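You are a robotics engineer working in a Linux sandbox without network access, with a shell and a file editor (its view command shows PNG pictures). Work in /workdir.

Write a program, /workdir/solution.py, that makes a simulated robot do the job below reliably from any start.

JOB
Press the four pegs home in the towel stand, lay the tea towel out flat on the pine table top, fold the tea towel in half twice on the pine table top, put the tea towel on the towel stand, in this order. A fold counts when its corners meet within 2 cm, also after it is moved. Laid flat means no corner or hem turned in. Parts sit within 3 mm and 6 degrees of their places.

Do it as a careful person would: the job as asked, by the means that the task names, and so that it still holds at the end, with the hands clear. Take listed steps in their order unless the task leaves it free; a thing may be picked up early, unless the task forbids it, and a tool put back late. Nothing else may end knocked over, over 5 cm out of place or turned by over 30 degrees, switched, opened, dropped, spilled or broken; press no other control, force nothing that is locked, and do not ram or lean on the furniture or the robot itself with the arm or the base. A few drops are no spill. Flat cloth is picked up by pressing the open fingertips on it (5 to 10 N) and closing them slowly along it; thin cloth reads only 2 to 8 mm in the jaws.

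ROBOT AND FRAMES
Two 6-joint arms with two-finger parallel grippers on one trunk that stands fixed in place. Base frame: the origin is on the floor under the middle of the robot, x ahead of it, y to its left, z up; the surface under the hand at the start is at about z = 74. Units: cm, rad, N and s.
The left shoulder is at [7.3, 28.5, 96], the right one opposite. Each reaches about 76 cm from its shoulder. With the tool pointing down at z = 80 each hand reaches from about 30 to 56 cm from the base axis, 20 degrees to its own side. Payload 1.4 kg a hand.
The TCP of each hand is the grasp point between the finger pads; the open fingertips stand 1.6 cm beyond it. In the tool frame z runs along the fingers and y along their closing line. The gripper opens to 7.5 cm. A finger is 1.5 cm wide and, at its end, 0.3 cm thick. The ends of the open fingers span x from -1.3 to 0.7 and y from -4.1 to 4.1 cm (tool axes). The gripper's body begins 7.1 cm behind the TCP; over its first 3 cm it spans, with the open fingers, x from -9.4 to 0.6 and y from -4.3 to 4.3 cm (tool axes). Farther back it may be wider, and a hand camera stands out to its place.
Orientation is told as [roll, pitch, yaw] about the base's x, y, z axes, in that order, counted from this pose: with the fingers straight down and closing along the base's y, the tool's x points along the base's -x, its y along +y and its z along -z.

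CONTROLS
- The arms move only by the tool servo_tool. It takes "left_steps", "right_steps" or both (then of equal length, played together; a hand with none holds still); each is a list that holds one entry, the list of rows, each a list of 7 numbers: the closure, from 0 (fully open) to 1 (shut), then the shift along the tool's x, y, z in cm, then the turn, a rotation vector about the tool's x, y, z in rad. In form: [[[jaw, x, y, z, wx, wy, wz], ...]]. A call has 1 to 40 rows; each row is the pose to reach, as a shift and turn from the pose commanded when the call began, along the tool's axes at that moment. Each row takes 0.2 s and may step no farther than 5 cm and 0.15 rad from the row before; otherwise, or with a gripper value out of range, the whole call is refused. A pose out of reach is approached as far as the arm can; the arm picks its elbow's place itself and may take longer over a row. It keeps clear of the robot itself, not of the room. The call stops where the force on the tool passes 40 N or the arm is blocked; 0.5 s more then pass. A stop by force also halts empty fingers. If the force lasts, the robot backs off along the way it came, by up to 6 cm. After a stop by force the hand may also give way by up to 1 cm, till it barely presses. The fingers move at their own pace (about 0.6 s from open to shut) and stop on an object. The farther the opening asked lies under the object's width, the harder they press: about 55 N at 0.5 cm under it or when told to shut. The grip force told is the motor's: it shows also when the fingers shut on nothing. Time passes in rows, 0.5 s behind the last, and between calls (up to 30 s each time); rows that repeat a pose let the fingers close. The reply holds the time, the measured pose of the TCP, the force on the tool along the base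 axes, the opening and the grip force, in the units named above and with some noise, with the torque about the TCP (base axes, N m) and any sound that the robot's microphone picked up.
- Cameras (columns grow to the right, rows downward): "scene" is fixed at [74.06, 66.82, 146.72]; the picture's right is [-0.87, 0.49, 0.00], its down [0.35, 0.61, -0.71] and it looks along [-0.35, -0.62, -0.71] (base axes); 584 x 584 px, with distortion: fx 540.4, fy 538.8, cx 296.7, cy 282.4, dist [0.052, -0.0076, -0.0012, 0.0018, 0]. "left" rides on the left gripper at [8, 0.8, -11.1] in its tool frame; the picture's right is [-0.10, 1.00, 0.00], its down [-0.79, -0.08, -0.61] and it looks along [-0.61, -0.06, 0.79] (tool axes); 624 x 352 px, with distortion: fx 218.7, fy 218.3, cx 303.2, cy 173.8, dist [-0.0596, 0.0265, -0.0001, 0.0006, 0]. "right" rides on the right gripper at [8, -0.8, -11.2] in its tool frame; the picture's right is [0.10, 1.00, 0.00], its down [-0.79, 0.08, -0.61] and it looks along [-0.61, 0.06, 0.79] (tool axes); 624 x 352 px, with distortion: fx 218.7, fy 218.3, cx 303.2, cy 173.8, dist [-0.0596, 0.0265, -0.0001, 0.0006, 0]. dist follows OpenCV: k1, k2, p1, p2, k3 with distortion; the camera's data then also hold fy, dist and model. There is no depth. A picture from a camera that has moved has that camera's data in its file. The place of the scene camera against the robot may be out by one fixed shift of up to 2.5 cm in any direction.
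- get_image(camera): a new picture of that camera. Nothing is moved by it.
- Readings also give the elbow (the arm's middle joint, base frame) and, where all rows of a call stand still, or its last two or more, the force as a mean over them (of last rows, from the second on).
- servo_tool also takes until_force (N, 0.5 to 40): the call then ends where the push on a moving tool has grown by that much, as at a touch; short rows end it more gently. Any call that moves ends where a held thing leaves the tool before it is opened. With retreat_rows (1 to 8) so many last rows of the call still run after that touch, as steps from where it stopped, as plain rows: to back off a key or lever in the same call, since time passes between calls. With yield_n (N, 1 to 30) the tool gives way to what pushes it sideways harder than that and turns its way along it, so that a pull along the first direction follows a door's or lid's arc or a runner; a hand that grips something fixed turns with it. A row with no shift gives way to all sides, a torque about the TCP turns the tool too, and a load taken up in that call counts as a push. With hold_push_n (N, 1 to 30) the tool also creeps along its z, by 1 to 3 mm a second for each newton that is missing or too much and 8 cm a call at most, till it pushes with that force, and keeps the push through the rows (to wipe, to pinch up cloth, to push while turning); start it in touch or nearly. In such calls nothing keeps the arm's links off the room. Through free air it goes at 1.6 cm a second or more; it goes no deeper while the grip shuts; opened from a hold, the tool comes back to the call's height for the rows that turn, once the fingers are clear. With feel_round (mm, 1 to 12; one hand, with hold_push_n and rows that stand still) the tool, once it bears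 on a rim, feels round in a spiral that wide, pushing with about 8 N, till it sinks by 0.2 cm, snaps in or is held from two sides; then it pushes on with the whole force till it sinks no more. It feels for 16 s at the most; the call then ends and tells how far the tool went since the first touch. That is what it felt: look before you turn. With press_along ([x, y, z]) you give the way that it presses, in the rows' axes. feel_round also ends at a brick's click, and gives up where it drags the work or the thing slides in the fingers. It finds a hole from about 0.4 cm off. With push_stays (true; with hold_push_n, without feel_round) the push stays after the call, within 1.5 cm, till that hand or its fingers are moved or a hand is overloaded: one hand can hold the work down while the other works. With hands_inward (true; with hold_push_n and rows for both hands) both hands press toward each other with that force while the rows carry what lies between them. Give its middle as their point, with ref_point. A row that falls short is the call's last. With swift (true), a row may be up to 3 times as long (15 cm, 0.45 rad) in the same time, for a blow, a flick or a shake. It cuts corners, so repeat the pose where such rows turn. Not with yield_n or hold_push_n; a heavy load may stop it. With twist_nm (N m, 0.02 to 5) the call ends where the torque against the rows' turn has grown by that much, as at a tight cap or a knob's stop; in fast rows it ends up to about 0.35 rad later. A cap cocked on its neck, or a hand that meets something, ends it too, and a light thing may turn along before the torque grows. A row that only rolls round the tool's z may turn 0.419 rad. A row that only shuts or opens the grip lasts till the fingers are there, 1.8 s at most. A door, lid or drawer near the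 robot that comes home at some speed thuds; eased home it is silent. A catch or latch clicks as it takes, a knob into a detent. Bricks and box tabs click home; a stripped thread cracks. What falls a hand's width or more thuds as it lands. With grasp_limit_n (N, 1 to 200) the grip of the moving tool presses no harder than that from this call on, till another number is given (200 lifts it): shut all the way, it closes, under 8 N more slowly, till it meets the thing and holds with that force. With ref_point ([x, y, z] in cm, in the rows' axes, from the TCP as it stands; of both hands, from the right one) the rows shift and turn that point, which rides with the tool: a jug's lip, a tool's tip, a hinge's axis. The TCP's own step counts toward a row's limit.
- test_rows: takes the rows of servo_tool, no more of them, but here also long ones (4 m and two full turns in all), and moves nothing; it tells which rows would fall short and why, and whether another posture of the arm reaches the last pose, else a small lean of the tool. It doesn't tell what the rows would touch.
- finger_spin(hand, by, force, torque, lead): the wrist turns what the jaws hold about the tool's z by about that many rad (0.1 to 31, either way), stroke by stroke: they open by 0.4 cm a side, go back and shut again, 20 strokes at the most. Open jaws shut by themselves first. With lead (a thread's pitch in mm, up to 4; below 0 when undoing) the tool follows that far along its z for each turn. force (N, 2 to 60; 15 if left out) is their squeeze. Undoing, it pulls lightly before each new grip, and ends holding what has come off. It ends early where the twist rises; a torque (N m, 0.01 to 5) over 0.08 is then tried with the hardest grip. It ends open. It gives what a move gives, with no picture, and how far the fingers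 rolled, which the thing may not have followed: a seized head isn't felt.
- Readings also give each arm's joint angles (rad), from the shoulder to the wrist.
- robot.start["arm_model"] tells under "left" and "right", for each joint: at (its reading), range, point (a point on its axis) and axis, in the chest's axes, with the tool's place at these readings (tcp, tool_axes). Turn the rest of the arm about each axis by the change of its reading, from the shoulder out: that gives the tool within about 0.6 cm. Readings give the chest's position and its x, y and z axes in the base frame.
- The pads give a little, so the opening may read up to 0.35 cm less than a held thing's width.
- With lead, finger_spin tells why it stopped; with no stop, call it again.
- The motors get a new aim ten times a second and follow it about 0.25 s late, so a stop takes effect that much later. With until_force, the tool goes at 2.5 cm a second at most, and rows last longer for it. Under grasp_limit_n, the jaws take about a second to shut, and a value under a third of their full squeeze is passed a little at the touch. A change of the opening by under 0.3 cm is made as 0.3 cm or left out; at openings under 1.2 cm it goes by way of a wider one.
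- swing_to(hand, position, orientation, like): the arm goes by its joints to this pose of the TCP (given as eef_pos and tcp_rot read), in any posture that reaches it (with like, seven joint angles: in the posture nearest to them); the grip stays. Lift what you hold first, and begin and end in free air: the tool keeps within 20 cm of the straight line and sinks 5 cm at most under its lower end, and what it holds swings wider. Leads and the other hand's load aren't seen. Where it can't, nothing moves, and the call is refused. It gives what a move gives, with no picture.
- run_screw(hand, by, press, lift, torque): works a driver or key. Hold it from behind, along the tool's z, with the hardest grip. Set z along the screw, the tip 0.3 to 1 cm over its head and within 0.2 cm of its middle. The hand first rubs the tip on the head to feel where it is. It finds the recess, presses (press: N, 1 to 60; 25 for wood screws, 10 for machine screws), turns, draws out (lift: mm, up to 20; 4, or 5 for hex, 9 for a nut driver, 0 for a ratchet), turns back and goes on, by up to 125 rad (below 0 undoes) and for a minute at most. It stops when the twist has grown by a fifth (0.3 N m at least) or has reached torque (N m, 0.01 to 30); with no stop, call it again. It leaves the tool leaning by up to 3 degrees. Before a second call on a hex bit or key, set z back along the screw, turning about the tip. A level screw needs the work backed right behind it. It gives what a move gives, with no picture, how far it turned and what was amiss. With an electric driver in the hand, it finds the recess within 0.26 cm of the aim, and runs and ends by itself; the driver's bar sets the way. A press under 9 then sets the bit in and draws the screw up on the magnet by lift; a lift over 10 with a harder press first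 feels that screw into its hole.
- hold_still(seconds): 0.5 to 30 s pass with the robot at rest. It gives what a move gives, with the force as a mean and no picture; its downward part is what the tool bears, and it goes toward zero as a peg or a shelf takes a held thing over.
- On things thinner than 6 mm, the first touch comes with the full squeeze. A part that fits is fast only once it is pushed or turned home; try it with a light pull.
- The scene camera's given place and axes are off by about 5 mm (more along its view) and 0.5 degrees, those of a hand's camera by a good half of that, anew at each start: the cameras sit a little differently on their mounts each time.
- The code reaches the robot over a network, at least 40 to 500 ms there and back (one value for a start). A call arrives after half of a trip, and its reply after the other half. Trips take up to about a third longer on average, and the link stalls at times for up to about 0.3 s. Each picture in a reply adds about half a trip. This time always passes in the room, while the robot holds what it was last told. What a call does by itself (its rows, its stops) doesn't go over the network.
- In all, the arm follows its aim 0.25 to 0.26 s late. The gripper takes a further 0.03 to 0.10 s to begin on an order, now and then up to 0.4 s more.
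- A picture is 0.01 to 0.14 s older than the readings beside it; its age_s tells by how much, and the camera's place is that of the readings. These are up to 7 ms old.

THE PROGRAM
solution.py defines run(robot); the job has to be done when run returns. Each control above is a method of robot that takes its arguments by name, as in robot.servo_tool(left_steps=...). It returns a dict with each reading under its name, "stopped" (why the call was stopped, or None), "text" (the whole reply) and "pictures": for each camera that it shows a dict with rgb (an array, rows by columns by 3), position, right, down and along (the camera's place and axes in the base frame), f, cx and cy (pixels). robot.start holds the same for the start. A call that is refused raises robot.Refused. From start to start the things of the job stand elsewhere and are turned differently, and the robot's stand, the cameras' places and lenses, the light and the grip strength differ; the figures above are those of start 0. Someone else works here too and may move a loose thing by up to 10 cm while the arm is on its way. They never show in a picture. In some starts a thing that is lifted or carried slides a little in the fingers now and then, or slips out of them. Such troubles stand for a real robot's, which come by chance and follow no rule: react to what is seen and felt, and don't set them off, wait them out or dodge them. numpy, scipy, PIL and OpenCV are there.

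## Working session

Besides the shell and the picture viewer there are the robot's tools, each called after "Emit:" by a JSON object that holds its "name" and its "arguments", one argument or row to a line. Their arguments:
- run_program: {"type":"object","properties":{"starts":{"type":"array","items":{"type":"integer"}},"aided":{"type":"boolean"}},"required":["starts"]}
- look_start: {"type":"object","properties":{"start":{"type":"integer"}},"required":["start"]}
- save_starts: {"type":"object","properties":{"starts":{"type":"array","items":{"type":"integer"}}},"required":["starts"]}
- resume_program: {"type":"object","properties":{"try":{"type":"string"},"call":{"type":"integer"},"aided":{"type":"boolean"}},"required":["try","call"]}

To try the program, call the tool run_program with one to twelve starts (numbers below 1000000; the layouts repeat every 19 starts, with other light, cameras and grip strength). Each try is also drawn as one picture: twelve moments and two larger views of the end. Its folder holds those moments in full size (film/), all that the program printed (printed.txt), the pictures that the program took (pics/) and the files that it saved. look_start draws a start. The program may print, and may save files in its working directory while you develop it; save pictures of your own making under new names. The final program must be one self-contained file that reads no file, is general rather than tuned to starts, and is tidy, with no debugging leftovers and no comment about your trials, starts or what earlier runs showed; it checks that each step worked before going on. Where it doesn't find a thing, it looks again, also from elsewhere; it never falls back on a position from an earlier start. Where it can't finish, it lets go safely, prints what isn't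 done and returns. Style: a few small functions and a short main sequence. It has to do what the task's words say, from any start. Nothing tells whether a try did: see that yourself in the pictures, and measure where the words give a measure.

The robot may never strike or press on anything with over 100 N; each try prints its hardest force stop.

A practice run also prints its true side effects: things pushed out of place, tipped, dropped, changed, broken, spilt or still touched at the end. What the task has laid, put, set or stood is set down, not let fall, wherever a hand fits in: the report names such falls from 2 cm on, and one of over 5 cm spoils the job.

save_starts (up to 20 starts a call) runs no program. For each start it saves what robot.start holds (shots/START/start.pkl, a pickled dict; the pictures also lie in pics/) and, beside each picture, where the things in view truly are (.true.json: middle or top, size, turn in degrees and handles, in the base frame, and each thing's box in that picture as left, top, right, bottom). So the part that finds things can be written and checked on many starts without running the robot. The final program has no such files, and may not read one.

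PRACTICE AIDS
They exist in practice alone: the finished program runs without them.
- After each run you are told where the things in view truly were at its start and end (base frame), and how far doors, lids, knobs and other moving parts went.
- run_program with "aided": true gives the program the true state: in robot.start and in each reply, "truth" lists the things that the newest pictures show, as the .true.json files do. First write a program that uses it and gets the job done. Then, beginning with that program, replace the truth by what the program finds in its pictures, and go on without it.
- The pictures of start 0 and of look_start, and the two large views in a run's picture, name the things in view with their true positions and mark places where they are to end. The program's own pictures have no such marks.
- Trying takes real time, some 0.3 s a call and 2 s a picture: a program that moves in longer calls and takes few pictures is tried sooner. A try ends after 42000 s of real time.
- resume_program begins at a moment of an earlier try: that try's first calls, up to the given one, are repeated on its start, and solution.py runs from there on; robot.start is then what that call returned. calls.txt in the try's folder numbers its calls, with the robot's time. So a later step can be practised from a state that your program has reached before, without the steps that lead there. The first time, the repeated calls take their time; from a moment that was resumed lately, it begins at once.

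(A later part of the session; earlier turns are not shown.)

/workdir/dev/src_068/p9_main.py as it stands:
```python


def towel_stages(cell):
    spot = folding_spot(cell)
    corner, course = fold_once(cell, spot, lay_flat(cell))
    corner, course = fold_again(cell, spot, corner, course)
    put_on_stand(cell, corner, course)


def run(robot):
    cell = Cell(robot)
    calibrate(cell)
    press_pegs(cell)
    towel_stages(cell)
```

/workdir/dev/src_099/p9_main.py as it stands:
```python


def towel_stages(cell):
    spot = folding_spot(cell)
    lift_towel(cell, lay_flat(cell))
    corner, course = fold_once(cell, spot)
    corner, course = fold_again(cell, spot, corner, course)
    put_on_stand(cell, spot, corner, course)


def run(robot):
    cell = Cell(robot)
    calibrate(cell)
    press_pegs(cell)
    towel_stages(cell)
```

```bash
cd /workdir; cat src/p7_pegs.py src/p9_main.py
```

```text
# ---------------------------------------------------------------- the pegs

GRIP_HEIGHT = 4.0
TRAY_FLOOR = TABLE + 0.4
RELAY = np.array([40.0, -4.0, TABLE])


def holds_peg(arm):
    return 1.4 < arm.width() < 2.1


def over_peg(arm, foot, height, tilt):
    """The pose that puts the middle of the pads on the upright through foot, so high above it."""
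    point, turn = arm.outward(foot + height * UP, tilt)
    return point + 0.6 * turn[:, 0], turn


def take_standing_peg(arm, foot, tilt):
    """Grips an upright peg. Gives where its foot is in the tool's axes."""
    for height, spread in ((11.5, 2.6), (8.0, 1.0)):
        arm.move(over_peg(arm, foot, height, tilt), jaw=0.5)
        foot = find_standing_peg(arm.look(), foot, spread)
        if foot is None:
            raise Trouble("the peg is no longer where it was")
    arm.move(over_peg(arm, foot, GRIP_HEIGHT, tilt), step=2)
    arm.grip(1.0)
    point, turn = arm.pose()
    arm.drop = (turn.T @ (foot - point)) * [1, 0, 1]
    return arm.drop


def carrying(arm, drop, foot, tilt):
    """The pose that brings the held peg's foot, at drop in the tool's axes, to this place."""
    if not holds_peg(arm):
        raise Trouble("the peg is not in the fingers")
    turn = arm.outward(foot, tilt)[1]
    return foot - turn @ drop, turn


def stand_peg(arm, drop, tilt):
    """Stands the held peg between the two hands."""
    arm.move(carrying(arm, drop, RELAY + 3 * UP, tilt))
    arm.look(); log("carried", arm.width(), pegs_near(arm))
    arm.move(carrying(arm, drop, RELAY - 0.7 * UP, tilt), step=1)
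    arm.grip(0.5)
    arm.shift(8 * UP, step=2)


def peg_in_tray(arm):
    for place in ([41, -24], [41, -35], [45, -29], [42, -15]):
        arm.move(arm.outward(at(place, 92), -4), jaw=0.5)
        foot = find_standing_peg(arm.look(), at(place, TRAY_FLOOR), np.array([7.5, 10]), count=12000, least=0.62)
        if foot is not None:
            return foot
    raise Trouble("no peg is to be seen")


def peg_left_standing(cell):
    """The foot of a peg that stands on the table between the hands, or None."""
    for arm, tilt in ((cell.left, 10), (cell.right, 5)):
        arm.move(over_peg(arm, RELAY, 16, tilt), jaw=0.5)
        foot = find_standing_peg(arm.look(), RELAY, 9.0, count=15000, least=0.4)
        cell.park(arm)
        if foot is not None:
            return foot
    return None


def fetch_peg(cell):
    """The right hand brings a peg from the tray to the left one. Gives its foot."""
    right = cell.right
    drop = take_standing_peg(right, peg_in_tray(right), 5)
    right.shift(7 * UP, step=2)
    right.move((at(RELAY, right.goal()[0][2]), right.outward(RELAY, 5)[1]), step=2.5)
    stand_peg(right, drop, 5)
    cell.park(right)
    return RELAY


def held_foot(arm, drop):
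    point, turn = arm.pose()
    return point + turn @ drop


def touch_down(arm, point, turn):
    """Comes down on point always by the same way, so that friction and play in the joints leave the same error."""
    out, aside = unit(at(point - arm.root, 0)), turn[:, 1]
    arm.move((at(arm.goal()[0], point[2] + 2.4), turn), (point + 2.6 * UP - 1.5 * out + 1.3 * aside, turn),
             (point + 1.3 * UP, turn), (point + 0.6 * UP, turn), (point - 0.1 * UP, turn),
             arm.pressing(point - 0.3 * UP, turn, 3.0), step=1.6)


def press_home(arm, turn, level):
    """Tries the peg with a light push and, if it sinks under level, presses until it snaps. Tells whether it is in."""
    start, arm.sounds = arm.pose()[0], ""
    for force in (13, 22, 31):
        with contextlib.suppress(Trouble):
            arm.move(arm.pressing(start - 0.5 * UP, turn, force), step=2.5, rest=2, patience=0)
        z = arm.pose()[0][2]
        arm.move(arm.pressing(at(start, level - 0.8), turn, 1.0), step=3)
        log("press", force, z - level, arm.pose()[0][2] - level)
        if "snap" in arm.sounds or arm.pose()[0][2] > level - 0.35:
            break
    return "snap" in arm.sounds or arm.pose()[0][2] < level - 0.35


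def work_peg_in(arm, drop, hole, tilt):
    """Sets the held peg a little beyond the hole, sees the miss, and corrects it until the peg goes home."""
    level, first, aims, presses, out = 0, hole, [], 0, unit(at(hole - arm.root, 0))
    point, turn = carrying(arm, drop, hole + 0.9 * out, tilt)
    for _ in range(10):
        touch_down(arm, point, turn)
        foot, height = held_foot(arm, drop), arm.pose()[0][2]
        miss = find_miss(arm.look(), foot, at(hole, foot[2]))
        level, hole = max(level, height), foot + miss
        log("peck", miss, 'foot', foot - first, 'hole', hole - first, 'land', arm.pose()[0] - point, arm.width(), pegs_near(arm))
        if holds_peg(arm) and (height < level - 0.15 or norm(miss) < 0.22):
            presses += 1
            if press_home(arm, turn, level):
                return True
        if presses == 3 or not holds_peg(arm):
            break
        if norm((hole - first)[:2]) > 1.3:
            hole, miss = first, at(first - foot, 0) + 0.5 * out
        hidden_behind_peg = miss @ out > 0.07
        aims.append(point + miss + 0.15 * hidden_behind_peg * out)
        point = np.mean(aims[-2:], axis=0)
    return False


def insert_peg(cell, foot, hole):
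    arm = cell.left
    tilt = arm.least_tilt(hole + (GRIP_HEIGHT + 2.5) * UP, 10)
    drop = take_standing_peg(arm, foot, tilt)
    arm.shift(4 * UP, step=2)
    point, turn = arm.pose()
    drop = turn.T @ (find_foot(arm.look(), held_foot(arm, drop)) - point)
    log("held", drop, tilt, pegs_near(arm))
    out = unit(at(hole - arm.root, 0))
    above = carrying(arm, drop, hole + 5.5 * UP - (tilt - 10) / 12 * out, tilt)
    arm.move(carrying(arm, drop, hole + 2.5 * UP + 5 * unit(at(RELAY - hole, 0)) - (tilt - 10) / 12 * out, tilt), above, step=2.5)
    hole = find_hole(arm.look(), hole, 2.5)
    if hole is not None:
        arm.move(carrying(arm, drop, hole + 2.5 * UP, tilt))
        hole = find_hole(arm.look(), hole, 1.2)
    if hole is None or not work_peg_in(arm, drop, hole, tilt):
        arm.move((at(arm.goal()[0], above[0][2]), arm.goal()[1]), carrying(arm, drop, RELAY + 7 * UP, tilt))
        stand_peg(arm, drop, tilt)
        raise Trouble("the peg did not go into its hole")
    for regrips_left in (2, 1, 0):
        arm.grip(0.5)
        arm.move((arm.goal()[0] + 3 * UP - out, above[1]), above, step=2)
        if "snap" in arm.sounds or not regrips_left:
            break
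        log('REGRIP')
        take_standing_peg(arm, hole - 0.6 * UP, tilt)
        press_home(arm, arm.goal()[1], arm.pose()[0][2] + 0.5)
    arm.look(); log('DONE', pegs_near(arm))
    cell.park(arm)


def stand_back(cell):
    """Puts down what the hands hold, raises them and takes them out of the way."""
    for arm in (cell.left, cell.right):
        with contextlib.suppress(Trouble, cell.robot.Refused):
            point, turn = arm.pose()
            arm.move((at(point, max(point[2], TABLE + 14)), turn), jaw=None if holds_peg(arm) else 0.5, step=2)
            if holds_peg(arm):
                stand_peg(arm, arm.drop, 5 if arm is cell.right else 20)
            cell.park(arm)


def press_pegs(cell):
    empty, failures = list(np.argsort(norm(square(cell.stand, HOLE_HALF, BOARD) - RELAY))), 0
    while empty:
        try:
            foot = peg_left_standing(cell) if failures else None
            foot = fetch_peg(cell) if foot is None else foot
            insert_peg(cell, foot, square(cell.locate_stand(), HOLE_HALF, BOARD)[empty[-1]])
            empty.pop()
        except Trouble as trouble:
            log('RETRY', trouble)
            failures += 1
            stand_back(cell)
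            if failures > 4:
                raise


def towel_stages(cell):
    find_room(cell)
    spot = cell.spot
    corner, course = fold_once(cell, spot, lift_towel(cell, lay_flat(cell)))
    corner, course = fold_again(cell, spot, corner, course)
    put_on_stand(cell, spot, corner, course)


def run(robot):
    cell = Cell(robot)
    calibrate(cell)
    press_pegs(cell)
    towel_stages(cell)
```

```bash
cd /workdir; cat src/p8_towel.py
```

```text
# ---------------------------------------------------------------- taking and leaving cloth

def holds_cloth(arm):
    return 0.02 < arm.width() < 0.9


def check_held(*arms):
    if not all(map(holds_cloth, arms)):
        raise Trouble("the towel slipped out of the fingers")


def sight_corner(arm, guess, inward, facing):
    """Looks from straight above for the corner near guess. Gives its tip."""
    for height, ahead, aside in ((8, 4.5, 0), (10, 2, 2), (10, 2, -3), (12, 7, 0)):
        tip = guess + height * UP + ahead * way(facing) + (1 + aside) * way(inward)
        arm.move(arm.placed(tip, lean(facing, -10) @ hand(facing), margins=[1.0]), jaw=0.5)
        found = find_corner(arm.look(), guess, inward, 4 + abs(aside))
        if found is not None:
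            return found
    raise Trouble("a corner of the towel is not to be seen")


def pinch_pose(arm, edge, inward, facing, inset, gap=0.8):
    """One fingertip on the table just outside the cloth's edge, the other on the cloth; and the jaw for that."""
    middle = at(edge, TABLE) + (inset - gap) / 2 * way(inward)
    for tilt in sorted(range(-20, 42, 2), key=abs):
        turn = lean(inward, 3) @ lean(facing, tilt) @ hand(facing)
        point = middle - FINGER * turn[:, 2] - np.interp(tilt, [-8, 0, 8], [-0.3, 0.17, 0.65]) * turn[:, 0]
        if arm.reaches(point, turn) and arm.reaches(point + 3 * UP, turn):
            return point, turn, 1 - (inset + gap) / OPENING
    raise Trouble("a corner of the towel is out of reach")


def close_slowly(arm, pose):
    play({arm: [pose] * 6}, {arm: np.linspace(arm.jaw, 1, 6)[1:]})


def press_down(arm, point, turn, jaw):
    """Presses the fingertips on what lies at this pose. Gives the point aimed at."""
    arm.move(*((point + h * UP, turn) for h in (6, 2.5, 1.5)), jaw=jaw)
    point = point - 0.6 * at(arm.pose()[0] - point, 0)
    arm.move((point + 0.7 * UP, turn), arm.pressing(point - 0.3 * UP, turn, 8), step=1.5)
    return point


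def pinch(arm, point, turn, jaw):
    """Presses the open fingertips down, closes them along the cloth and lifts it a little."""
    point = press_down(arm, point, turn, jaw)
    close_slowly(arm, arm.goal())
    arm.move((point + 2 * UP, turn), step=2, jaw=1.0)
    return holds_cloth(arm) and arm.width() > 0.075


def pinch_corner(arm, guess, inward, facing, bite=2.6):
    for inset in bite + np.array([0, 0.2, 0.5, 0.2]):
        corner = sight_corner(arm, guess, inward, facing)
        play = GEAR_PLAY * np.sin(np.radians(facing - heading(corner - arm.root))) ** 2 * way(facing)
        if pinch(arm, *pinch_pose(arm, corner - play, inward, facing, inset)):
            return
    raise Trouble("the towel could not be pinched up")


def settle(tips, axes=(1, 1, 1), steps=4):
    """Pushes the commands on until the fingertips, which the joints' friction holds back, are at their places."""
    for _ in range(steps):
        misses = {arm: (tip - arm.tip()) * axes for arm, tip in tips.items()}
        misses = {arm: miss * min(1, 0.8 / norm(miss)) for arm, miss in misses.items() if norm(miss) > 0.25}
        if misses:
            together({arm: (arm.goal()[0] + miss, arm.goal()[1]) for arm, miss in misses.items()})


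def press_on(arm, place, turn, jaw):
    point = tip_at(place, turn)[0]
    arm.move((point + 8 * UP, turn), (point + 1.4 * UP, turn), jaw=jaw, step=2.5)
    settle({arm: place}, (1, 1, 0))
    arm.move(arm.pressing(at(arm.goal()[0], point[2]), turn, 5), step=0.8)
    arm.pressed = point, turn


def draw(vectors, escort=None):
    """Hands that press on the cloth draw all that lies under them along; the escort goes to its pose meanwhile."""
    ends, poses = {}, dict(escort or {})
    for arm, vector in vectors.items():
        point, turn = arm.pressed = arm.pressed[0] + vector, arm.pressed[1]
        ends[arm] = arm.tip() + vector + max(0.7 - 0.2 * norm(vector), 0) * unit(vector)
        poses[arm] = arm.pressing(point + unit(vector), turn, 5)
    together(poses, step=0.8)
    settle(ends, (1, 1, 0))


def lift_off(arm):
    arm.move((arm.pose()[0] + 6 * UP, arm.pressed[1]), step=2)


def slide(arm, start, vector, facing, jaw):
    press_on(arm, start, arm.placed(start, hand(facing))[1], jaw)
    draw({arm: vector})
    lift_off(arm)


def iron(arm, places, facing, jaw):
    """Presses the cloth flat at these places."""
    for place in places:
        point, turn = arm.placed(place, hand(facing))
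        arm.move((press_down(arm, point, turn, jaw) + 5 * UP, turn), step=2)


def iron_corner(arm, corner, inward, facing):
    corner = sight_corner(arm, corner, inward, facing)
    iron(arm, [corner + inset * way(inward) + 0.3 * UP for inset in (4.0, 2.8)], facing, 0.8)


def scoop(arm, lip, overhang, inward, side):
    """Brings the lower finger up under the cloth that juts out at lip and closes, so that no layer is pushed in.

    Gives the place on the cloth up to which the fingertips reach."""
    def lower_finger(out, up, jaw=0.0):
        across = np.cos(np.radians(tilt)) * way(inward) + np.sin(np.radians(tilt)) * UP
        return lip - out * way(inward) + up * UP + (1 - jaw) * OPENING / 2 * across

    for tilt in range(37, 10, -3):
        turn, start = lean(inward, tilt) @ hand(inward + side), overhang + 1.2 - 2.4 * np.tan(np.radians(tilt))
        path = [tip_at(lower_finger(*place), turn) for place in ((4.5, 3), (4.5, 0), (start + 1.6, -2.4))]
        if arm.can_take(*((point - 0.9 * way(inward) - 0.4 * UP, turn) for point, _ in path)):
            break
    arm.move(*path, jaw=0.0, step=1.5)
    for share in (0, 0.35, 0.7, 1):
        arm.jaw = 0.45 * share
        settle({arm: lower_finger(start + share * (0.3 - start), 2.7 * share - 2.4, arm.jaw)}, steps=5)
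    reached, (point, turn) = arm.tip() - lower_finger(0, 0, arm.jaw) + lip, arm.goal()
    play({arm: [(point + 0.3 * k * UP, turn) for k in range(1, 7)]}, {arm: np.linspace(arm.jaw, 1, 6)[1:]})
    arm.grip(1.0)
    check_held(arm)
    return at(reached, TABLE)


def grip_at_edge(arm, edge, corner, diagonal, inward, side, single=False):
    """Slides a corner out over an edge of the table, given by a point and its inward heading, and takes it by its faces.

    Gives the way from the corner to the fingertips and the corner's heading."""
    point, normal = edge
    wanted, inset, height, jaw = (1.8, 3.8, 0.1, 1.0) if single else (OVERHANG, 8, 0.5, 0.5)
    for attempt in range(5):
        corner = sight_corner(arm, corner, diagonal, inward + side)
        diagonal = corner_heading(arm.view, corner, diagonal) if single else diagonal
        overhang = (point - corner) @ way(normal)
        if -0.5 < overhang - wanted < 0.4 + 0.5 * (attempt > 0) or attempt == 4:
            break
        miss = (overhang - wanted) * way(normal)
        slide(arm, at(corner, TABLE + height) + inset * way(diagonal), miss, inward + side, jaw)
        corner = corner + miss
    middle, clear = way(np.clip(diagonal, inward - 12, inward + 25)), 0.5 * abs(np.tan(np.radians(inward - normal)))
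    lip = at(corner, TABLE) + overhang / (middle @ way(normal)) * middle - clear * way(inward)
    log('edge grip', arm.side, attempt, overhang, diagonal, inward)
    return at(scoop(arm, lip, (lip - corner) @ way(inward), inward, side) - corner, 0), diagonal


def let_go(cell, *arms):
    """Opens a little, and each hand in turn backs off along the corner it held, which lays that down."""
    together({arm: arm.goal() for arm in arms}, jaw=0.72)
    for arm in arms:
        point, turn = arm.pose()[0], arm.goal()[1]
        out, upright = unit(at(-turn[:, 1] * np.sign(turn[2, 1]), 0)), hand(heading(-turn[:, 0]))
        tip = point + FINGER * turn[:, 2] + 3 * out
        arm.move(arm.placed(tip + 0.6 * UP, between((tip, turn), (tip, upright), 0.5)[1]),
                 arm.placed(tip + 8 * UP, upright), step=1.5)
        cell.make_way(arm)


def lay_onto(cell, tips, course, path, corner, following):
    """Brings the held corners back against course and down, with the fingertips to their places, and lets go.

    The right hand takes a last look at the corner under it; the following hands go by that."""
    def places(ahead, height):
        return {arm: at(tip + shift * (arm in following), TABLE + height) + ahead * way(course)
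                for arm, (tip, _) in tips.items()}

    def poses(ahead, height):
        return {arm: arm.placed(tip, tips[arm][1], margins=[2.3, 1.0]) for arm, tip in places(ahead, height).items()}

    shift = np.zeros(3)
    together(*(poses(*place) for place in path), step=1.5)
    seen = find_corner(cell.right.look(), corner, course + 45, 3.5)
    shift = shift if seen is None else seen - corner
    log('close look', seen is not None, shift @ way(course), shift @ way(course + 90))
    together(poses(0.3, 1.6), step=1.5)
    settle(places(0, 1.8))
    check_held(*tips)
    let_go(cell, cell.right, cell.left)


# ---------------------------------------------------------------- the towel

SPREAD_AT, SPREAD_COURSE = np.array([46.0, -18.5, TABLE]), 12
FOLD_COURSE = 70
HEM_HALF = TOWEL_WIDTH / 2 - 1.35
OVERHANG = 2.05
GEAR_PLAY = 0.6


def locate_towel(cell, z=TABLE):
    """The towel's corners, anticlockwise from the near left one, and the area it covers."""
    cell.park(cell.left, cell.right)
    views = [cell.scene()]
    for arm, place, tilt in ((cell.right, [46, -24, 103], 40), (cell.right, [36, -30, 98], 10),
                             (cell.left, [38, 22, 101], 20), (None, None, None)):
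        found = find_towel(views, z)
        if found is not None:
            return found
        if arm is not None:
            arm.move(arm.placed(np.array(place), lean(0, tilt) @ hand(0)))
            views.append(matched(arm.look(), views[0], z))
            cell.park(arm)
    raise Trouble("the towel is not to be seen")


def course_of(corners):
    """The heading from the towel's near hem to its far one."""
    return heading(corners[2:].sum(0) - corners[:2].sum(0))


def lies_flat(corners, area):
    sides = norm(corners - np.roll(corners, -1, 0)) - [TOWEL_WIDTH, TOWEL_LENGTH] * 2
    return sides.min() > -2.0 and area > 0.92 * TOWEL_WIDTH * TOWEL_LENGTH


def shake_out(cell):
    """Swings the towel back and forth by its near corners, throws it out and draws it back down on the table."""
    left, right, course = cell.left, cell.right, SPREAD_COURSE

    def held(ahead, height, forward=None):
        if forward is None:
            forward = min(np.interp(ahead, [-10, 28], [58, 88]), np.interp(height, [20, 33, 41], [55, 80, 90]))
        middle, side = SPREAD_AT + ahead * way(course) + height * UP, 12 + 23 * min(height / 20, 1)
        turns = (lean(course, forward) @ lean(course - 90, tilt) @ hand(course - 90) for tilt in (side, 0))
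        return {arm: arm.placed(middle + sign * (HEM_HALF - 0.5) * way(course + 90), turn, course, [1.0])
                for arm, sign, turn in zip((left, right), (1, -1), turns)}

    def low(ahead, height, tilt):
        middle = SPREAD_AT + ahead * way(course) + height * UP
        return {arm: arm.placed(middle + sign * HEM_HALF * way(course + 90),
                                lean(course - sign * 45, tilt) @ hand(course - 90 - sign * 45))
                for arm, sign in ((left, 1), (right, -1))}

    together(held(3, 20, 20), held(0, 44), held(16.3, 44.7), step=3.5, rest=8)
    check_held(left, right)
    swing = [held(*place) for place in ((4.3, 44.7), (-7.7, 44.7), (4.6, 40), (17, 38.8), (29.3, 41.3), (28.9, 35.6),
                                        (26.6, 27.1), (20.6, 18.4), (18.6, 15.4))]
    play({arm: [station[arm] for station in swing] for arm in (left, right)}, swift=True)
    together(held(14, 15.4, 45), low(7, 12, 29), low(2.5, 6, 19), low(0, 1.5, 15), step=3)
    together({arm: arm.goal() for arm in (left, right)}, jaw=0.6)
    together({arm: (arm.goal()[0] + 8 * UP, arm.goal()[1]) for arm in (left, right)}, step=2)


def take_near_corners(cell, corners):
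    """The right hand takes its corner at the table's right edge, then the left hand takes its own at the near edge."""
    left, right, course = cell.left, cell.right, course_of(corners)
    first, second = sight_corner(right, corners[0], course - 45, 45), sight_corner(right, corners[1], course + 45, -30)
    goal = at([48, cell.side_edge[0][1] + 0.5], TABLE)
    beside, inset = goal + [-3, 28.5, 0], 2.7 * way(course - 45) + 0.1 * UP
    press_on(left, first + inset, left.placed(beside + inset, hand(-55))[1], 1.0)
    press_on(right, second + 3.2 * way(course + 45) + 0.1 * UP, right.placed(goal + 3 * way(0), hand(-30))[1], 1.0)
    draw({left: beside - first, right: goal - second})
    lift_off(right)
    grips = {right: grip_at_edge(right, cell.side_edge, goal, course + 45, 60, -90, True)}
    right.shift(3 * UP, step=2)
    for goal, other in ((cell.spot + [12, 6, 0], [22, -22, 8]), (cell.spot + [1, 6, 0], [20, -13, 9])):
        draw({left: goal - beside}, {right: right.placed(cell.spot + other, right.goal()[1])})
        beside = goal
    lift_off(left)
    grips[left] = grip_at_edge(left, (cell.spot, 0), goal, -35, 0, -90, True)
    left.shift(3 * UP + 3 * way(0), step=2)
    return grips


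def lay_flat(cell):
    corners, _ = locate_towel(cell)
    for _ in range(3):
        take_near_corners(cell, corners)
        shake_out(cell)
        corners, area = locate_towel(cell)
        if lies_flat(corners, area):
            return corners
    raise Trouble("the towel does not lie flat")


def survey(cell, find, facing, places):
    """What find makes of the right hand's picture, at the first of these places that shows it."""
    for place in places:
        cell.right.move(cell.right.placed(np.array(place), lean(facing, -12) @ hand(facing)))
        found = find(cell.right.look())
        if found is not None:
            return found
    raise Trouble("the table's edges and the tray are not to be seen")


def find_room(cell):
    """Finds the table's right edge, and the spot on its near edge with room between the tray and the stand."""
    above_tray = [41, -30, 97], [45, -25, 97], [38, -34, 97], [43, -27, 103]
    tray = survey(cell, find_tray, 90, above_tray)
    edge = survey(cell, lambda view: find_edge(view, [31, -17], 0, 8), 90, above_tray)[0]
    cell.side_edge = survey(cell, lambda view: find_edge(view, [48, -45], 90, 8), -30,
                            ([51, -45, 86], [49, -42, 92], [53, -47, 90])), 90
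    cell.park(cell.right)
    across = way(FOLD_COURSE)
    least = (tray @ across).max() + 4
    most = (square(cell.locate_stand(), BOARD_HALF, TABLE) @ across).min() - TOWEL_LENGTH / 2 - 3.5
    chosen = min(max(least, np.array([edge, -7.5, 0]) @ across), most)
    cell.spot = np.array([edge, (chosen - edge * across[0]) / across[1], TABLE])
    log('room', cell.spot, cell.side_edge[0])


def hem_held(cell, middle, course, ahead, height, forward, askew=0):
    """The poses in which the hands hold the near hem across course, so far ahead of middle and so high."""
    middle, half = middle + ahead * way(course) + height * UP, (HEM_HALF - 1.4) * way(course + 90)
    outward = np.interp(course, [SPREAD_COURSE, FOLD_COURSE], [SPREAD_COURSE, -40])
    return {cell.left: cell.left.placed(middle + half, lean(outward, 0.8 * forward) @ hand(course - 90 - askew)),
            cell.right: cell.right.placed(middle - half - np.interp(height, [15, 36], [0, 1.5]) * UP,
                                          lean(course, forward) @ hand(course - 90))}


def lift_towel(cell, corners):
    grips = take_near_corners(cell, corners)
    together(hem_held(cell, SPREAD_AT, FOLD_COURSE - 35, -4, 20, 20),
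             hem_held(cell, SPREAD_AT, FOLD_COURSE - 30, -2, 42, 45), step=2.5)
    return grips


def fold_once(cell, spot, grips):
    """Trails the hanging towel's lower half on the table from spot on and lays the held corners on its corners."""
    left, right, course = cell.left, cell.right, FOLD_COURSE
    aim = spot
    for _ in range(6):
        held = partial(hem_held, cell, aim + TOWEL_WIDTH / 2 * way(course - 90), course)
        together(held(3, 36, 40), held(-5, 42, 40), step=2.5, rest=3)
        together(held(-5, 40.2, 40), held(5, 36.5, 40), held(12.5, 30.5, 40), held(19, 24, 40), held(23.5, 18, 35),
                 held(11.5, 11.5, -3, 14), step=2)
        check_held(left, right)
        near = find_corner(left.look(), spot + way(0), FOLD_COURSE - 45, 7)
        far = None if near is None else find_corner(right.look(), near + TOWEL_WIDTH * way(FOLD_COURSE - 90), 115, 7)
        if far is not None:
            miss, veer = spot - near, FOLD_COURSE - 90 - heading(far - near)
            if -1.7 < miss[0] < 1.3 and abs(miss[1]) < 1.8 and abs(veer) < 4 and norm(far - near) > TOWEL_WIDTH - 1.5:
                break
            course += 0.7 * veer
        if near is not None:
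            aim = aim + 0.8 * (spot - near)
    else:
        raise Trouble("the towel's lower half does not come to lie straight")
    course = FOLD_COURSE - veer
    tips = {}
    for arm, corner, diagonal in ((right, far, course + 45), (left, near + 1.1 * way(course), course - 45)):
        depth, was = grips[arm]
        tips[arm] = (corner + rot(np.radians(diagonal - was) * UP) @ depth + 0.3 * way(diagonal) + 0.25 * way(course - 90),
                     lean(diagonal, 31) @ hand(diagonal - 92))
    lay_onto(cell, tips, course, ((6, 7), (3, 3.8), (1.3, 2)), far, [right])
    iron(left, [near + (TOWEL_LENGTH / 2 - 1.7) * way(course) + d * way(course - 90) + 0.2 * UP for d in (15, 9, 3.2)],
         course - 180, 0.6)
    cell.make_way(left)
    return near, course - 90


def fold_again(cell, spot, corner, course):
    """Hangs the once folded towel over the table's edge, draws it up again and lays its ends together there."""
    left, right, inward = cell.left, cell.right, 0
    depth, _ = grip_at_edge(right, (spot, 0), corner, course + 45, inward, 90)
    turn = right.goal()[1]
    end = at(right.tip() - depth, TABLE + 0.6) + (TOWEL_LENGTH / 2 - 0.6) * way(course + 90)
    right.move(tip_at(at(right.tip(), TABLE + 2.2), lean(90, 14) @ turn))
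    pinch_corner(left, end, course - 35, course + 55)
    span, course = (left.tip() - right.tip()) @ way(course + 90) + 0.9, FOLD_COURSE - 84
    aim, pull = spot + way(course + 90), 29.5

    def held(ahead, height, skew=0):
        tip = aim + ahead * way(course) + height * UP
        return {right: right.placed(tip, lean(course + 90, 25) @ hand(course + 100), margins=[1.5]),
                left: left.placed(tip + span * way(course + 90) - skew * way(course),
                                  lean(course - 90, 30) @ hand(course + 75))}

    log('span', span)
    for _ in range(5):
        together(held(3, 12), held(1, 24), held(-7.5, 34), step=2.5, rest=3)
        together(held(-7.5, 25), held(0.5, 24), held(9.5, 20, 0.5), held(17.5, 13, 0.8), held(pull - 4, 7, 0.8),
                 held(pull, 5, 0.8), held(pull - 5, 10), held(pull - 11, 13.5), held(pull - 17, 12.5), step=2)
        check_held(left, right)
        corner = find_corner(right.look(), spot, course + 45, 11)
        end = find_corner(left.look(), spot + 0.8 * UP + (TOWEL_LENGTH / 2 - 1) * way(course + 90), course - 45, 11)
        if corner is not None:
            miss = spot + [1, 0.5, 0] - corner
            if end is not None and miss[0] < 1.7 and abs(miss[1]) < 3:
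                break
            aim, pull = aim + 0.8 * miss[1] * way(course + 90), pull + max(miss[0], 0)
    else:
        raise Trouble("the towel's lower half does not come to lie on the table")
    course = heading(end - corner) - 90
    tip = corner + depth + 0.5 * way(inward) - 0.85 * way(course + 90)
    lay_onto(cell, {left: (tip + (span - 0.9) * way(course + 90), lean(course - 35, 25) @ hand(course + 55)),
                    right: (tip, turn)}, course, ((4.3, 10.5), (2, 7.3), (0.9, 4)), corner, [left, right])
    iron_corner(left, corner, course + 45, course - 45)
    return corner, course


def put_on_stand(cell, spot, corner, course):
    """The left hand takes all four corners, hangs the towel over the stand and lays it down towards itself."""
    arm, inward = cell.left, min(course + 45, 15)
    stand = cell.locate_stand()
    stand = at(stand, np.clip(stand[2], *heading(at(stand, 0) - 8 * way(0) - arm.root) + np.array([-8, 45])))
    grip_at_edge(arm, (spot, 0), corner, course + 45, inward, -90)

    def held(place, ahead, height, forward):
        course = place[2]
        return arm.placed(at(place, BOARD + height) + ahead * way(course), lean(course, forward) @ hand(course - 90))

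    start = at(arm.tip(), inward)
    arm.move(held(start, 2, 3, 35), held(start, 6, 10, 20), held(start, 12, 30, 20), step=2.5)
    arm.move(held(stand, 14, 33, 30), held(stand, 15, 27, 30), step=2.5, rest=4)
    check_held(arm)
    arm.move(*(held(stand, *place) for place in (
        (14, 24, 30), (9, 21, 25), (3, 15, 20), (-3, 8, 25), (-6.5, 3.5, 35), (-8, 1.2, 40))), step=2)
    let_go(cell, arm)
    iron_corner(arm, at(stand, BOARD) - 11 * way(stand[2]), stand[2], stand[2] - 90)
    cell.make_way(arm)
```

```bash
cd /workdir; cat dev/debug.py dev/spy.py dev/c.sh dev/su.py dev/dj.py dev/f1.py dev/off.py dev/mk.py dev/h1.py
```

```text
# ---- dev wrapper
import pickle, time, traceback
np.set_printoptions(precision=2, suppress=True, linewidth=200)
DBG = dict(n=0, clock=0, truth=None, fits=[], views=[], calls=0)
LOG = open('log.txt', 'w')
def truth(name):
    return [t for t in DBG['truth'] or [] if t['name'] == name and 'centre' in t]
def log(*a):
    print(f"{DBG['clock']:6.1f} c{DBG['calls']} p{DBG['n']}", *[round(float(x), 2) if isinstance(x, (float, np.floating)) else (x.round(2).tolist() if isinstance(x, np.ndarray) else x) for x in a], file=LOG, flush=True)
def note(view, outline, merit, x):
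    DBG['fits'].append((DBG['n'], view.project(outline), float(merit), np.array(x)))
class Spy:
    def __init__(s, robot): s.r = robot; s.start = robot.start; s.Refused = robot.Refused; DBG['truth'] = robot.start.get('truth')
    def __getattr__(s, name):
        def f(**kw):
            r = getattr(s.r, name)(**kw); DBG['clock'] = r.get('clock', DBG['clock']); DBG['calls'] += 1
            if name == 'get_image': DBG['truth'] = r.get('truth')
            w = [r.get(h + '_gripper_width') for h in ('left', 'right')]; o = DBG.get('w', w); DBG['w'] = [b if a is None else a for a, b in zip(w, o)]
            if any(a is not None and b is not None and 0.05 < b < 0.9 and a < 0.9 and abs(a - b) > 0.025 for a, b in zip(w, o)): log('  width', o, w, r.get('left_finger_force'), r.get('right_finger_force'))
            if r.get('heard') or r.get('stopped'): log('  !!', name, r.get('heard'), r.get('stopped'))
            for k in r:
                if 'out of reach' in k: log('  !!', k, r[k])
            return r
        return f
def _spy_view(f):
    def g(self, *a, **k):
        v = f(self, *a, **k); DBG['n'] += 1
        d = dict(v.__dict__); d['rgb'] = v.rgb.astype(np.uint8); d['truth'] = DBG['truth']; d['clock'] = DBG['clock']
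        if isinstance(self, Arm): d['pose'] = self.pose(); d['width'] = self.width(); d['q'] = self.state[self.side + '_joint angles']; d['read'] = self.reading()
        pickle.dump(d, open(f"v{DBG['n']:03d}_{getattr(self, 'side', 'scene')}.pkl", 'wb'))
        return v
    return g
Arm.look = _spy_view(Arm.look); Cell.scene = _spy_view(Cell.scene)
_run = run
def run(robot):
    t = time.time()
    try:
        (experiment if 'experiment' in globals() else _run)(Spy(robot))
    except Exception:
        log(traceback.format_exc()); print(traceback.format_exc().splitlines()[-1][:150])
    pickle.dump(DBG['fits'], open('fits.pk', 'wb')); print('real s', int(time.time() - t))
def pegs_near(arm):
    P = truth('pine peg')
    if not P: return ''
    p, R = arm.pose(); t = min(P, key=lambda t: norm(t['centre'] - p)); c = np.array(t['centre']); S = truth('towel stand'); d = ''
    if S:
        H = square([*S[0]['centre'][:2], S[0]['yaw']], HOLE_HALF, BOARD); d = H[norm(H - c).argmin()] - c; d = d[:2].round(2).tolist() if norm(d[:2]) < 3 else ''
    return f"[true {t['centre']} tilt {t['tilt']} inhand {(R.T @ (c - p)).round(1).tolist()} tohole {d}]"


# ---- cloth diagnostics
import json
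OUT = open('data.jsonl', 'w')
def rec(kind, **k):
    print(json.dumps(dict(kind=kind, n=DBG['n'], c=DBG['calls']) | {a: (np.round(b, 2).tolist() if isinstance(b, (np.ndarray, float, list)) else b) for a, b in k.items()}), file=OUT, flush=True)
def towel():
    T = truth('tea towel'); return T[0] if T else None
def rel(c, o, t): return (np.array(c) - o) @ np.array([way(t), way(t + 90), UP]).T
def spread(c): return norm(c[:, None] - c).max()
def peek():
    DBG['cell'].scene(); T = towel()
    if T is None: DBG['cell'].left.look(); T = towel()
    return T
def wrap(name, after):
    f = globals()[name]
    def g(*a, **k):
        r = f(*a, **k)
        try: after(r, *a, **k)
        except Exception: log('spy failed', name, traceback.format_exc().splitlines()[-1])
        return r
    globals()[name] = g
_init = Cell.__init__
def _keep(self, robot): _init(self, robot); DBG['cell'] = self
Cell.__init__ = _keep
def _corner(r, view, guess, inward, spread=4):
    T = towel(); c = np.array(T['own_corners']); near = [i for i in range(4) if norm(c[i] - guess) < 8]; P = c[near] if near else np.array(T['corners'])[[norm(np.array(T['corners']) - guess).argmin()]]
    rec('corner', which=''.join('ABCD'[i] for i in near) or 'K', inward=round(float(inward)), found=None if r is None else r[:2], true=rel(P, at(guess if r is None else r, 74), inward))
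wrap('find_corner', _corner)
def _held(kind, arms):
    T = peek(); c = np.array(T['own_corners'])
    for a in arms:
        a.look(); q = (c - a.tip()) @ a.pose()[1]; rec(kind, side=a.side, w=a.width(), jaws=q[norm(q) < 7], **DBG['before'])
wrap('pinch', lambda r, arm, *a: _held('pinch', [arm]))
_scoop = scoop
def scoop(arm, lip, overhang, inward, side):
    c = np.array((towel() or peek())['own_corners']); q = rel(c, lip, inward)
    try:
        r = _scoop(arm, lip, overhang, inward, side)
    finally:
        DBG['before'] = dict(at=q[norm(q) < 6], lean=round(float(np.degrees(np.arccos(-arm.goal()[1][2, 2]))))); _held('face', [arm])
    rec('reach', r=rel(r, lip, inward)[:2]); return r
_pat = iron_corner
def iron_corner(arm, corner, inward, facing):
    c0 = np.array(peek()['own_corners']); _pat(arm, corner, inward, facing); arm.look(); T = towel() or peek(); c = np.array(T['own_corners'])
    if T['lies_open'] > 0.8: rec('iron0', z0=float(c0[0, 2] - 74), z=c[:, 2] - 74)
    elif norm(c[0] - c[1]) > 15: rec('iron1', AD=rel(c[0], c[3], inward + 45), BC=rel(c[1], c[2], inward + 45), top=T['top_z'] - 74, rimz=np.array(T['corners'])[:, 2] - 74)
    else: rec('iron2', at=rel(c, c[2], inward), w0=float(spread(c0)), w1=float(spread(c)), top=T['top_z'] - 74)
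def _laid(r, cell, tips, course, *a):
    T = peek(); c = np.array(T['own_corners'])
    if norm(c[0] - c[1]) > 15: rec('fold1', AD=rel(c[0], c[3], course), BC=rel(c[1], c[2], course), D=c[3] - [0, 0, 74], course=float(course))
    else: rec('fold2', miss=rel(c, c[1:3].mean(0), course), worst=float(spread(c)), S=c[1:3].mean(0) - [0, 0, 74], course=float(course), rim=np.array(T['corners'])[:, :2])
wrap('lay_onto', _laid)
def _flat(r, corners, area):
    T = peek(); c = np.array(T['own_corners']); rec('flat', ok=bool(r), seen=norm(corners - np.roll(corners, -1, 0)), area=area / 1360, open=T['lies_open'], top=T['top_z'] - 74, sides=norm(c - np.roll(c, -1, 0)), z=c[:, 2] - 74)
wrap('lies_flat', _flat)
wrap('find_tray', lambda r, view: rec('tray', off=None if r is None else r.mean(0) - truth('peg tray')[0]['centre']))
def _end(r, cell, *a):
    T = peek(); c = np.array(T['own_corners']); rec('end', miss=rel(c, c.mean(0), cell.stand[2]), worst=float(spread(c)), centre=np.array(T['centre']) - at(cell.stand, BOARD), open=T['lies_open'])
wrap('put_on_stand', _end)
_close = close_slowly
def close_slowly(arm, pose):
    arm.look(); T = towel() or peek(); c = np.array(T['own_corners']); R = arm.pose()[1]; q = rel(c, arm.tip(), heading(-R[:, 0]))
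    DBG['before'] = dict(at=q[norm(q) < 5], roll=round(float(np.degrees(np.arcsin(R[2, 1]))), 1), tilt=round(float(np.degrees(np.arcsin(R[2, 0])))), open=arm.width())
    _close(arm, pose)
_let = let_go
def let_go(cell, *arms):
    for a in arms:
        a.look(); T = towel() or peek(); c = np.array(T['own_corners']); R = a.pose()[1]; t = heading(R[:, 2]); near = [i for i in range(4) if norm(c[i] - a.tip()) < 6]
        rec('release', side=a.side, which=''.join('ABCD'[i] for i in near), jaws=((c - a.tip()) @ R)[near], at=rel(c[near], at(a.tip(), 74), t), h=float(a.tip()[2] - 74), miss=rel(a.tip(), DBG.get('tips', {}).get(a, a.tip()), t), t=round(float(t)), lean=round(float(np.degrees(np.arccos(-R[2, 2])))))
    together({arm: arm.goal() for arm in arms}, jaw=0.72); arms[0].look(); c1 = np.array((towel() or peek())['own_corners'])
    _let(cell, *arms); c2 = np.array(peek()['own_corners']); rec('flop', opened=c1 - c, backed=c2 - c1)
_draw = draw
def draw(vectors, *a):
    c0 = np.array(peek()['own_corners']); _draw(vectors, *a); c = np.array(peek()['own_corners']); t = truth('peg tray')
    rec('slide', asked=[v[:2].tolist() for v in vectors.values()], went=c - c0, tray=t and t[0]['centre'][:2])
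_settle = settle
def settle(tips, *a, **k): DBG['tips'] = tips; _settle(tips, *a, **k)
def _ironed(r, *a):
    T = peek(); c = np.array(T['own_corners']); t = r[1] + 90; rec('iron1', AD=rel(c[0], c[3], t), BC=rel(c[1], c[2], t), top=T['top_z'] - 74)
wrap('fold_once', _ironed)
#!/bin/bash
# c.sh ["experiment body"]: build src + diagnostics (+ resume experiment)
cd /workdir
if [ -n "$1" ]; then sed -n '1,/^    return cell/p' dev/clib.py > dev/var.py; printf 'def experiment(robot):\n    %s\n' "$1" >> dev/var.py; ./build.sh dev/spy.py dev/var.py; else ./build.sh dev/spy.py; fi
# su.py RUN: one line per start
import sys,glob,json,numpy as np
def g(v): return '['+' '.join(map(g,v))+']' if isinstance(v,list) else '%.1f'%v
for d in sorted(glob.glob('/workdir/runs/'+sys.argv[1]+'*'),key=lambda x:int(x.split('start')[-1])):
    L=[json.loads(l) for l in open(d+'/data.jsonl')]; o=[]
    for j in L:
        k=j['kind']
        if k=='flat': o.append(('F' if j['ok'] else 'notF')+'%.1f/%.1f'%(j['sides'][0],min(j['sides'][1],j['sides'][3])))
        if k=='iron1': o.append('AD'+g(j['AD'])+' BC'+g(j['BC']))
        if k=='face': o.append('w%.2f z'%j['w']+g([q[2] for q in j['jaws']]))
        if k=='fold2': o.append('f2 %.1f '%j['worst']+g(j['miss']))
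        if k=='iron2': o.append('i%.1f'%j['w1'])
        if k=='end': o.append('END %.1f '%j['worst']+g(j['centre'][:2]))
    print(d.split('start')[-1],' '.join(o))
# dj.py RUN [kinds] [from n]: compact data.jsonl
import sys,glob,json
kinds=sys.argv[2].split(',') if len(sys.argv)>2 and sys.argv[2]!='all' else None; n0=int(sys.argv[3]) if len(sys.argv)>3 else 0
for d in sorted(glob.glob('/workdir/runs/'+sys.argv[1]+('*' if '_' not in sys.argv[1] else '')),key=lambda x:int(x.split('start')[-1])):
    try: L=[json.loads(l) for l in open(d+'/data.jsonl')]
    except Exception: continue
    def f(v):
        if isinstance(v,list): return '['+' '.join(map(f,v))+']'
        return '%.1f'%v if isinstance(v,float) and abs(v)>=1 or isinstance(v,float) and v==round(v,1) else ('%.2f'%v if isinstance(v,float) else str(v))
    def g(v): return '['+' '.join(map(g,v))+']' if isinstance(v,list) else ('%.1f'%v if isinstance(v,float) else str(v))
    for j in L:
        if (kinds is None or j['kind'] in kinds) and j['n']>=n0:
            print(d.split('start')[-1],j['kind'],f"n{j['n']} c{j['c']}",' '.join(k+' '+(g(v) if isinstance(v,list) else f(v)) for k,v in j.items() if k not in('kind','n','c')))
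# f1.py RUN: fold-1 release details, in the course frame
exec(open('/workdir/dev/dv.py').read())
def g(v): return '['+' '.join('%.1f'%x for x in v)+']'
for d in sorted(glob.glob('/workdir/runs/'+sys.argv[1]+'*'),key=lambda x:int(x.split('start')[-1])):
    L=[json.loads(l) for l in open(d+'/data.jsonl')]; K=[i for i,j in enumerate(L) if j['kind']=='fold1']
    if not K: continue
    i=K[-1]; f=L[i]; R=rot(np.radians(-f['course'])*UP); fl=L[i-1]; o=d[-3:].strip('t')
    for rel,k,name in ((L[i-3],1,'BC'),(L[i-2],0,'AD')):
        Q=rot(np.radians(rel['t']-f['course'])*UP); a=np.array(rel['at'])@Q.T
        if len(a)<2: continue
        op,bk=np.array(fl['opened'])@R.T,np.array(fl['backed'])@R.T; low=3-k
        ir=[j for j in L[i:] if j['kind']=='iron1']
        o+=f" | {name} jaw{g(rel['jaws'][0])} low{g(a[1][:2])} end{g((a[0]+op[k]+bk[k])[:2])} op{g(op[k][:2])} lowmv{g((op[low]+bk[low])[:2])} ={g(f[name])}"+(f" i{ir[-1][name][0]:.1f}" if ir else '')
    cl=[l.split()[-2:] for l in open(d+'/log.txt') if 'close look' in l]
    print(o,cl[0])
# offline harness: exec the src with a fake robot
import pickle,glob,numpy as np
src=''.join(open(f).read() for f in sorted(glob.glob('/workdir/src/p*.py')))
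exec(src)
np.set_printoptions(precision=2, suppress=True, linewidth=200)
class Fake:
    def __init__(s,n=0): s.start=pickle.load(open(f'/workdir/shots/{n}/start.pkl','rb'))
cell=Cell(Fake()); left,right=cell.left,cell.right
def margin(arm,point,turn):
    for m in np.arange(12,-0.1,-0.25):
        if arm.reaches(point,turn,m): return m
    return -1
# mk.py RUN_start "experiment file": build a resume experiment with that try's calibration
import sys,re,subprocess
log=open(f'/workdir/runs/{sys.argv[1]}/log.txt').read(); m=re.findall(r'calibration (\[.*?\]) (\[\[.*?\]\]) (\[.*?\])',log)[-1]
lib=open('/workdir/dev/clib.py').read(); lib=lib[lib.index('def resumed'):lib.index('    return cell')+16]
body=open(sys.argv[2]).read() if sys.argv[2].endswith('.py') else 'def experiment(robot):\n    cell = resumed(robot)\n    '+sys.argv[2]+'\n'
open('/workdir/dev/var.py','w').write(f'\n\nCAL = {{0: ({", ".join(m)})}}\n'+lib.replace('start=None','start=0')+'\n'+'\n'.join(sys.argv[3:])+'\n'+body)
subprocess.run(['/workdir/build.sh','dev/spy.py','dev/var.py'])
def experiment(robot):
    cell = resumed(robot)
    left, right, course = cell.left, cell.right, SPREAD_COURSE
    _tog, _play = together, play
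    def shot(tag):
        cell.scene(); T = towel(); c = np.array(T['own_corners']); log(tag, rel(c, SPREAD_AT, course), rel(np.array([left.tip(), right.tip()]), SPREAD_AT, course))
    def tog(*st, **k):
        for s in st: _tog(s, **k); shot('st')
    def pl(paths, *a, **k):
        r = _play(paths, *a, **k)
        if k.get('swift'): shot('flung')
        return r
    globals()['together'] = tog; globals()['play'] = pl
    shake_out(cell)
    shot('end')
```

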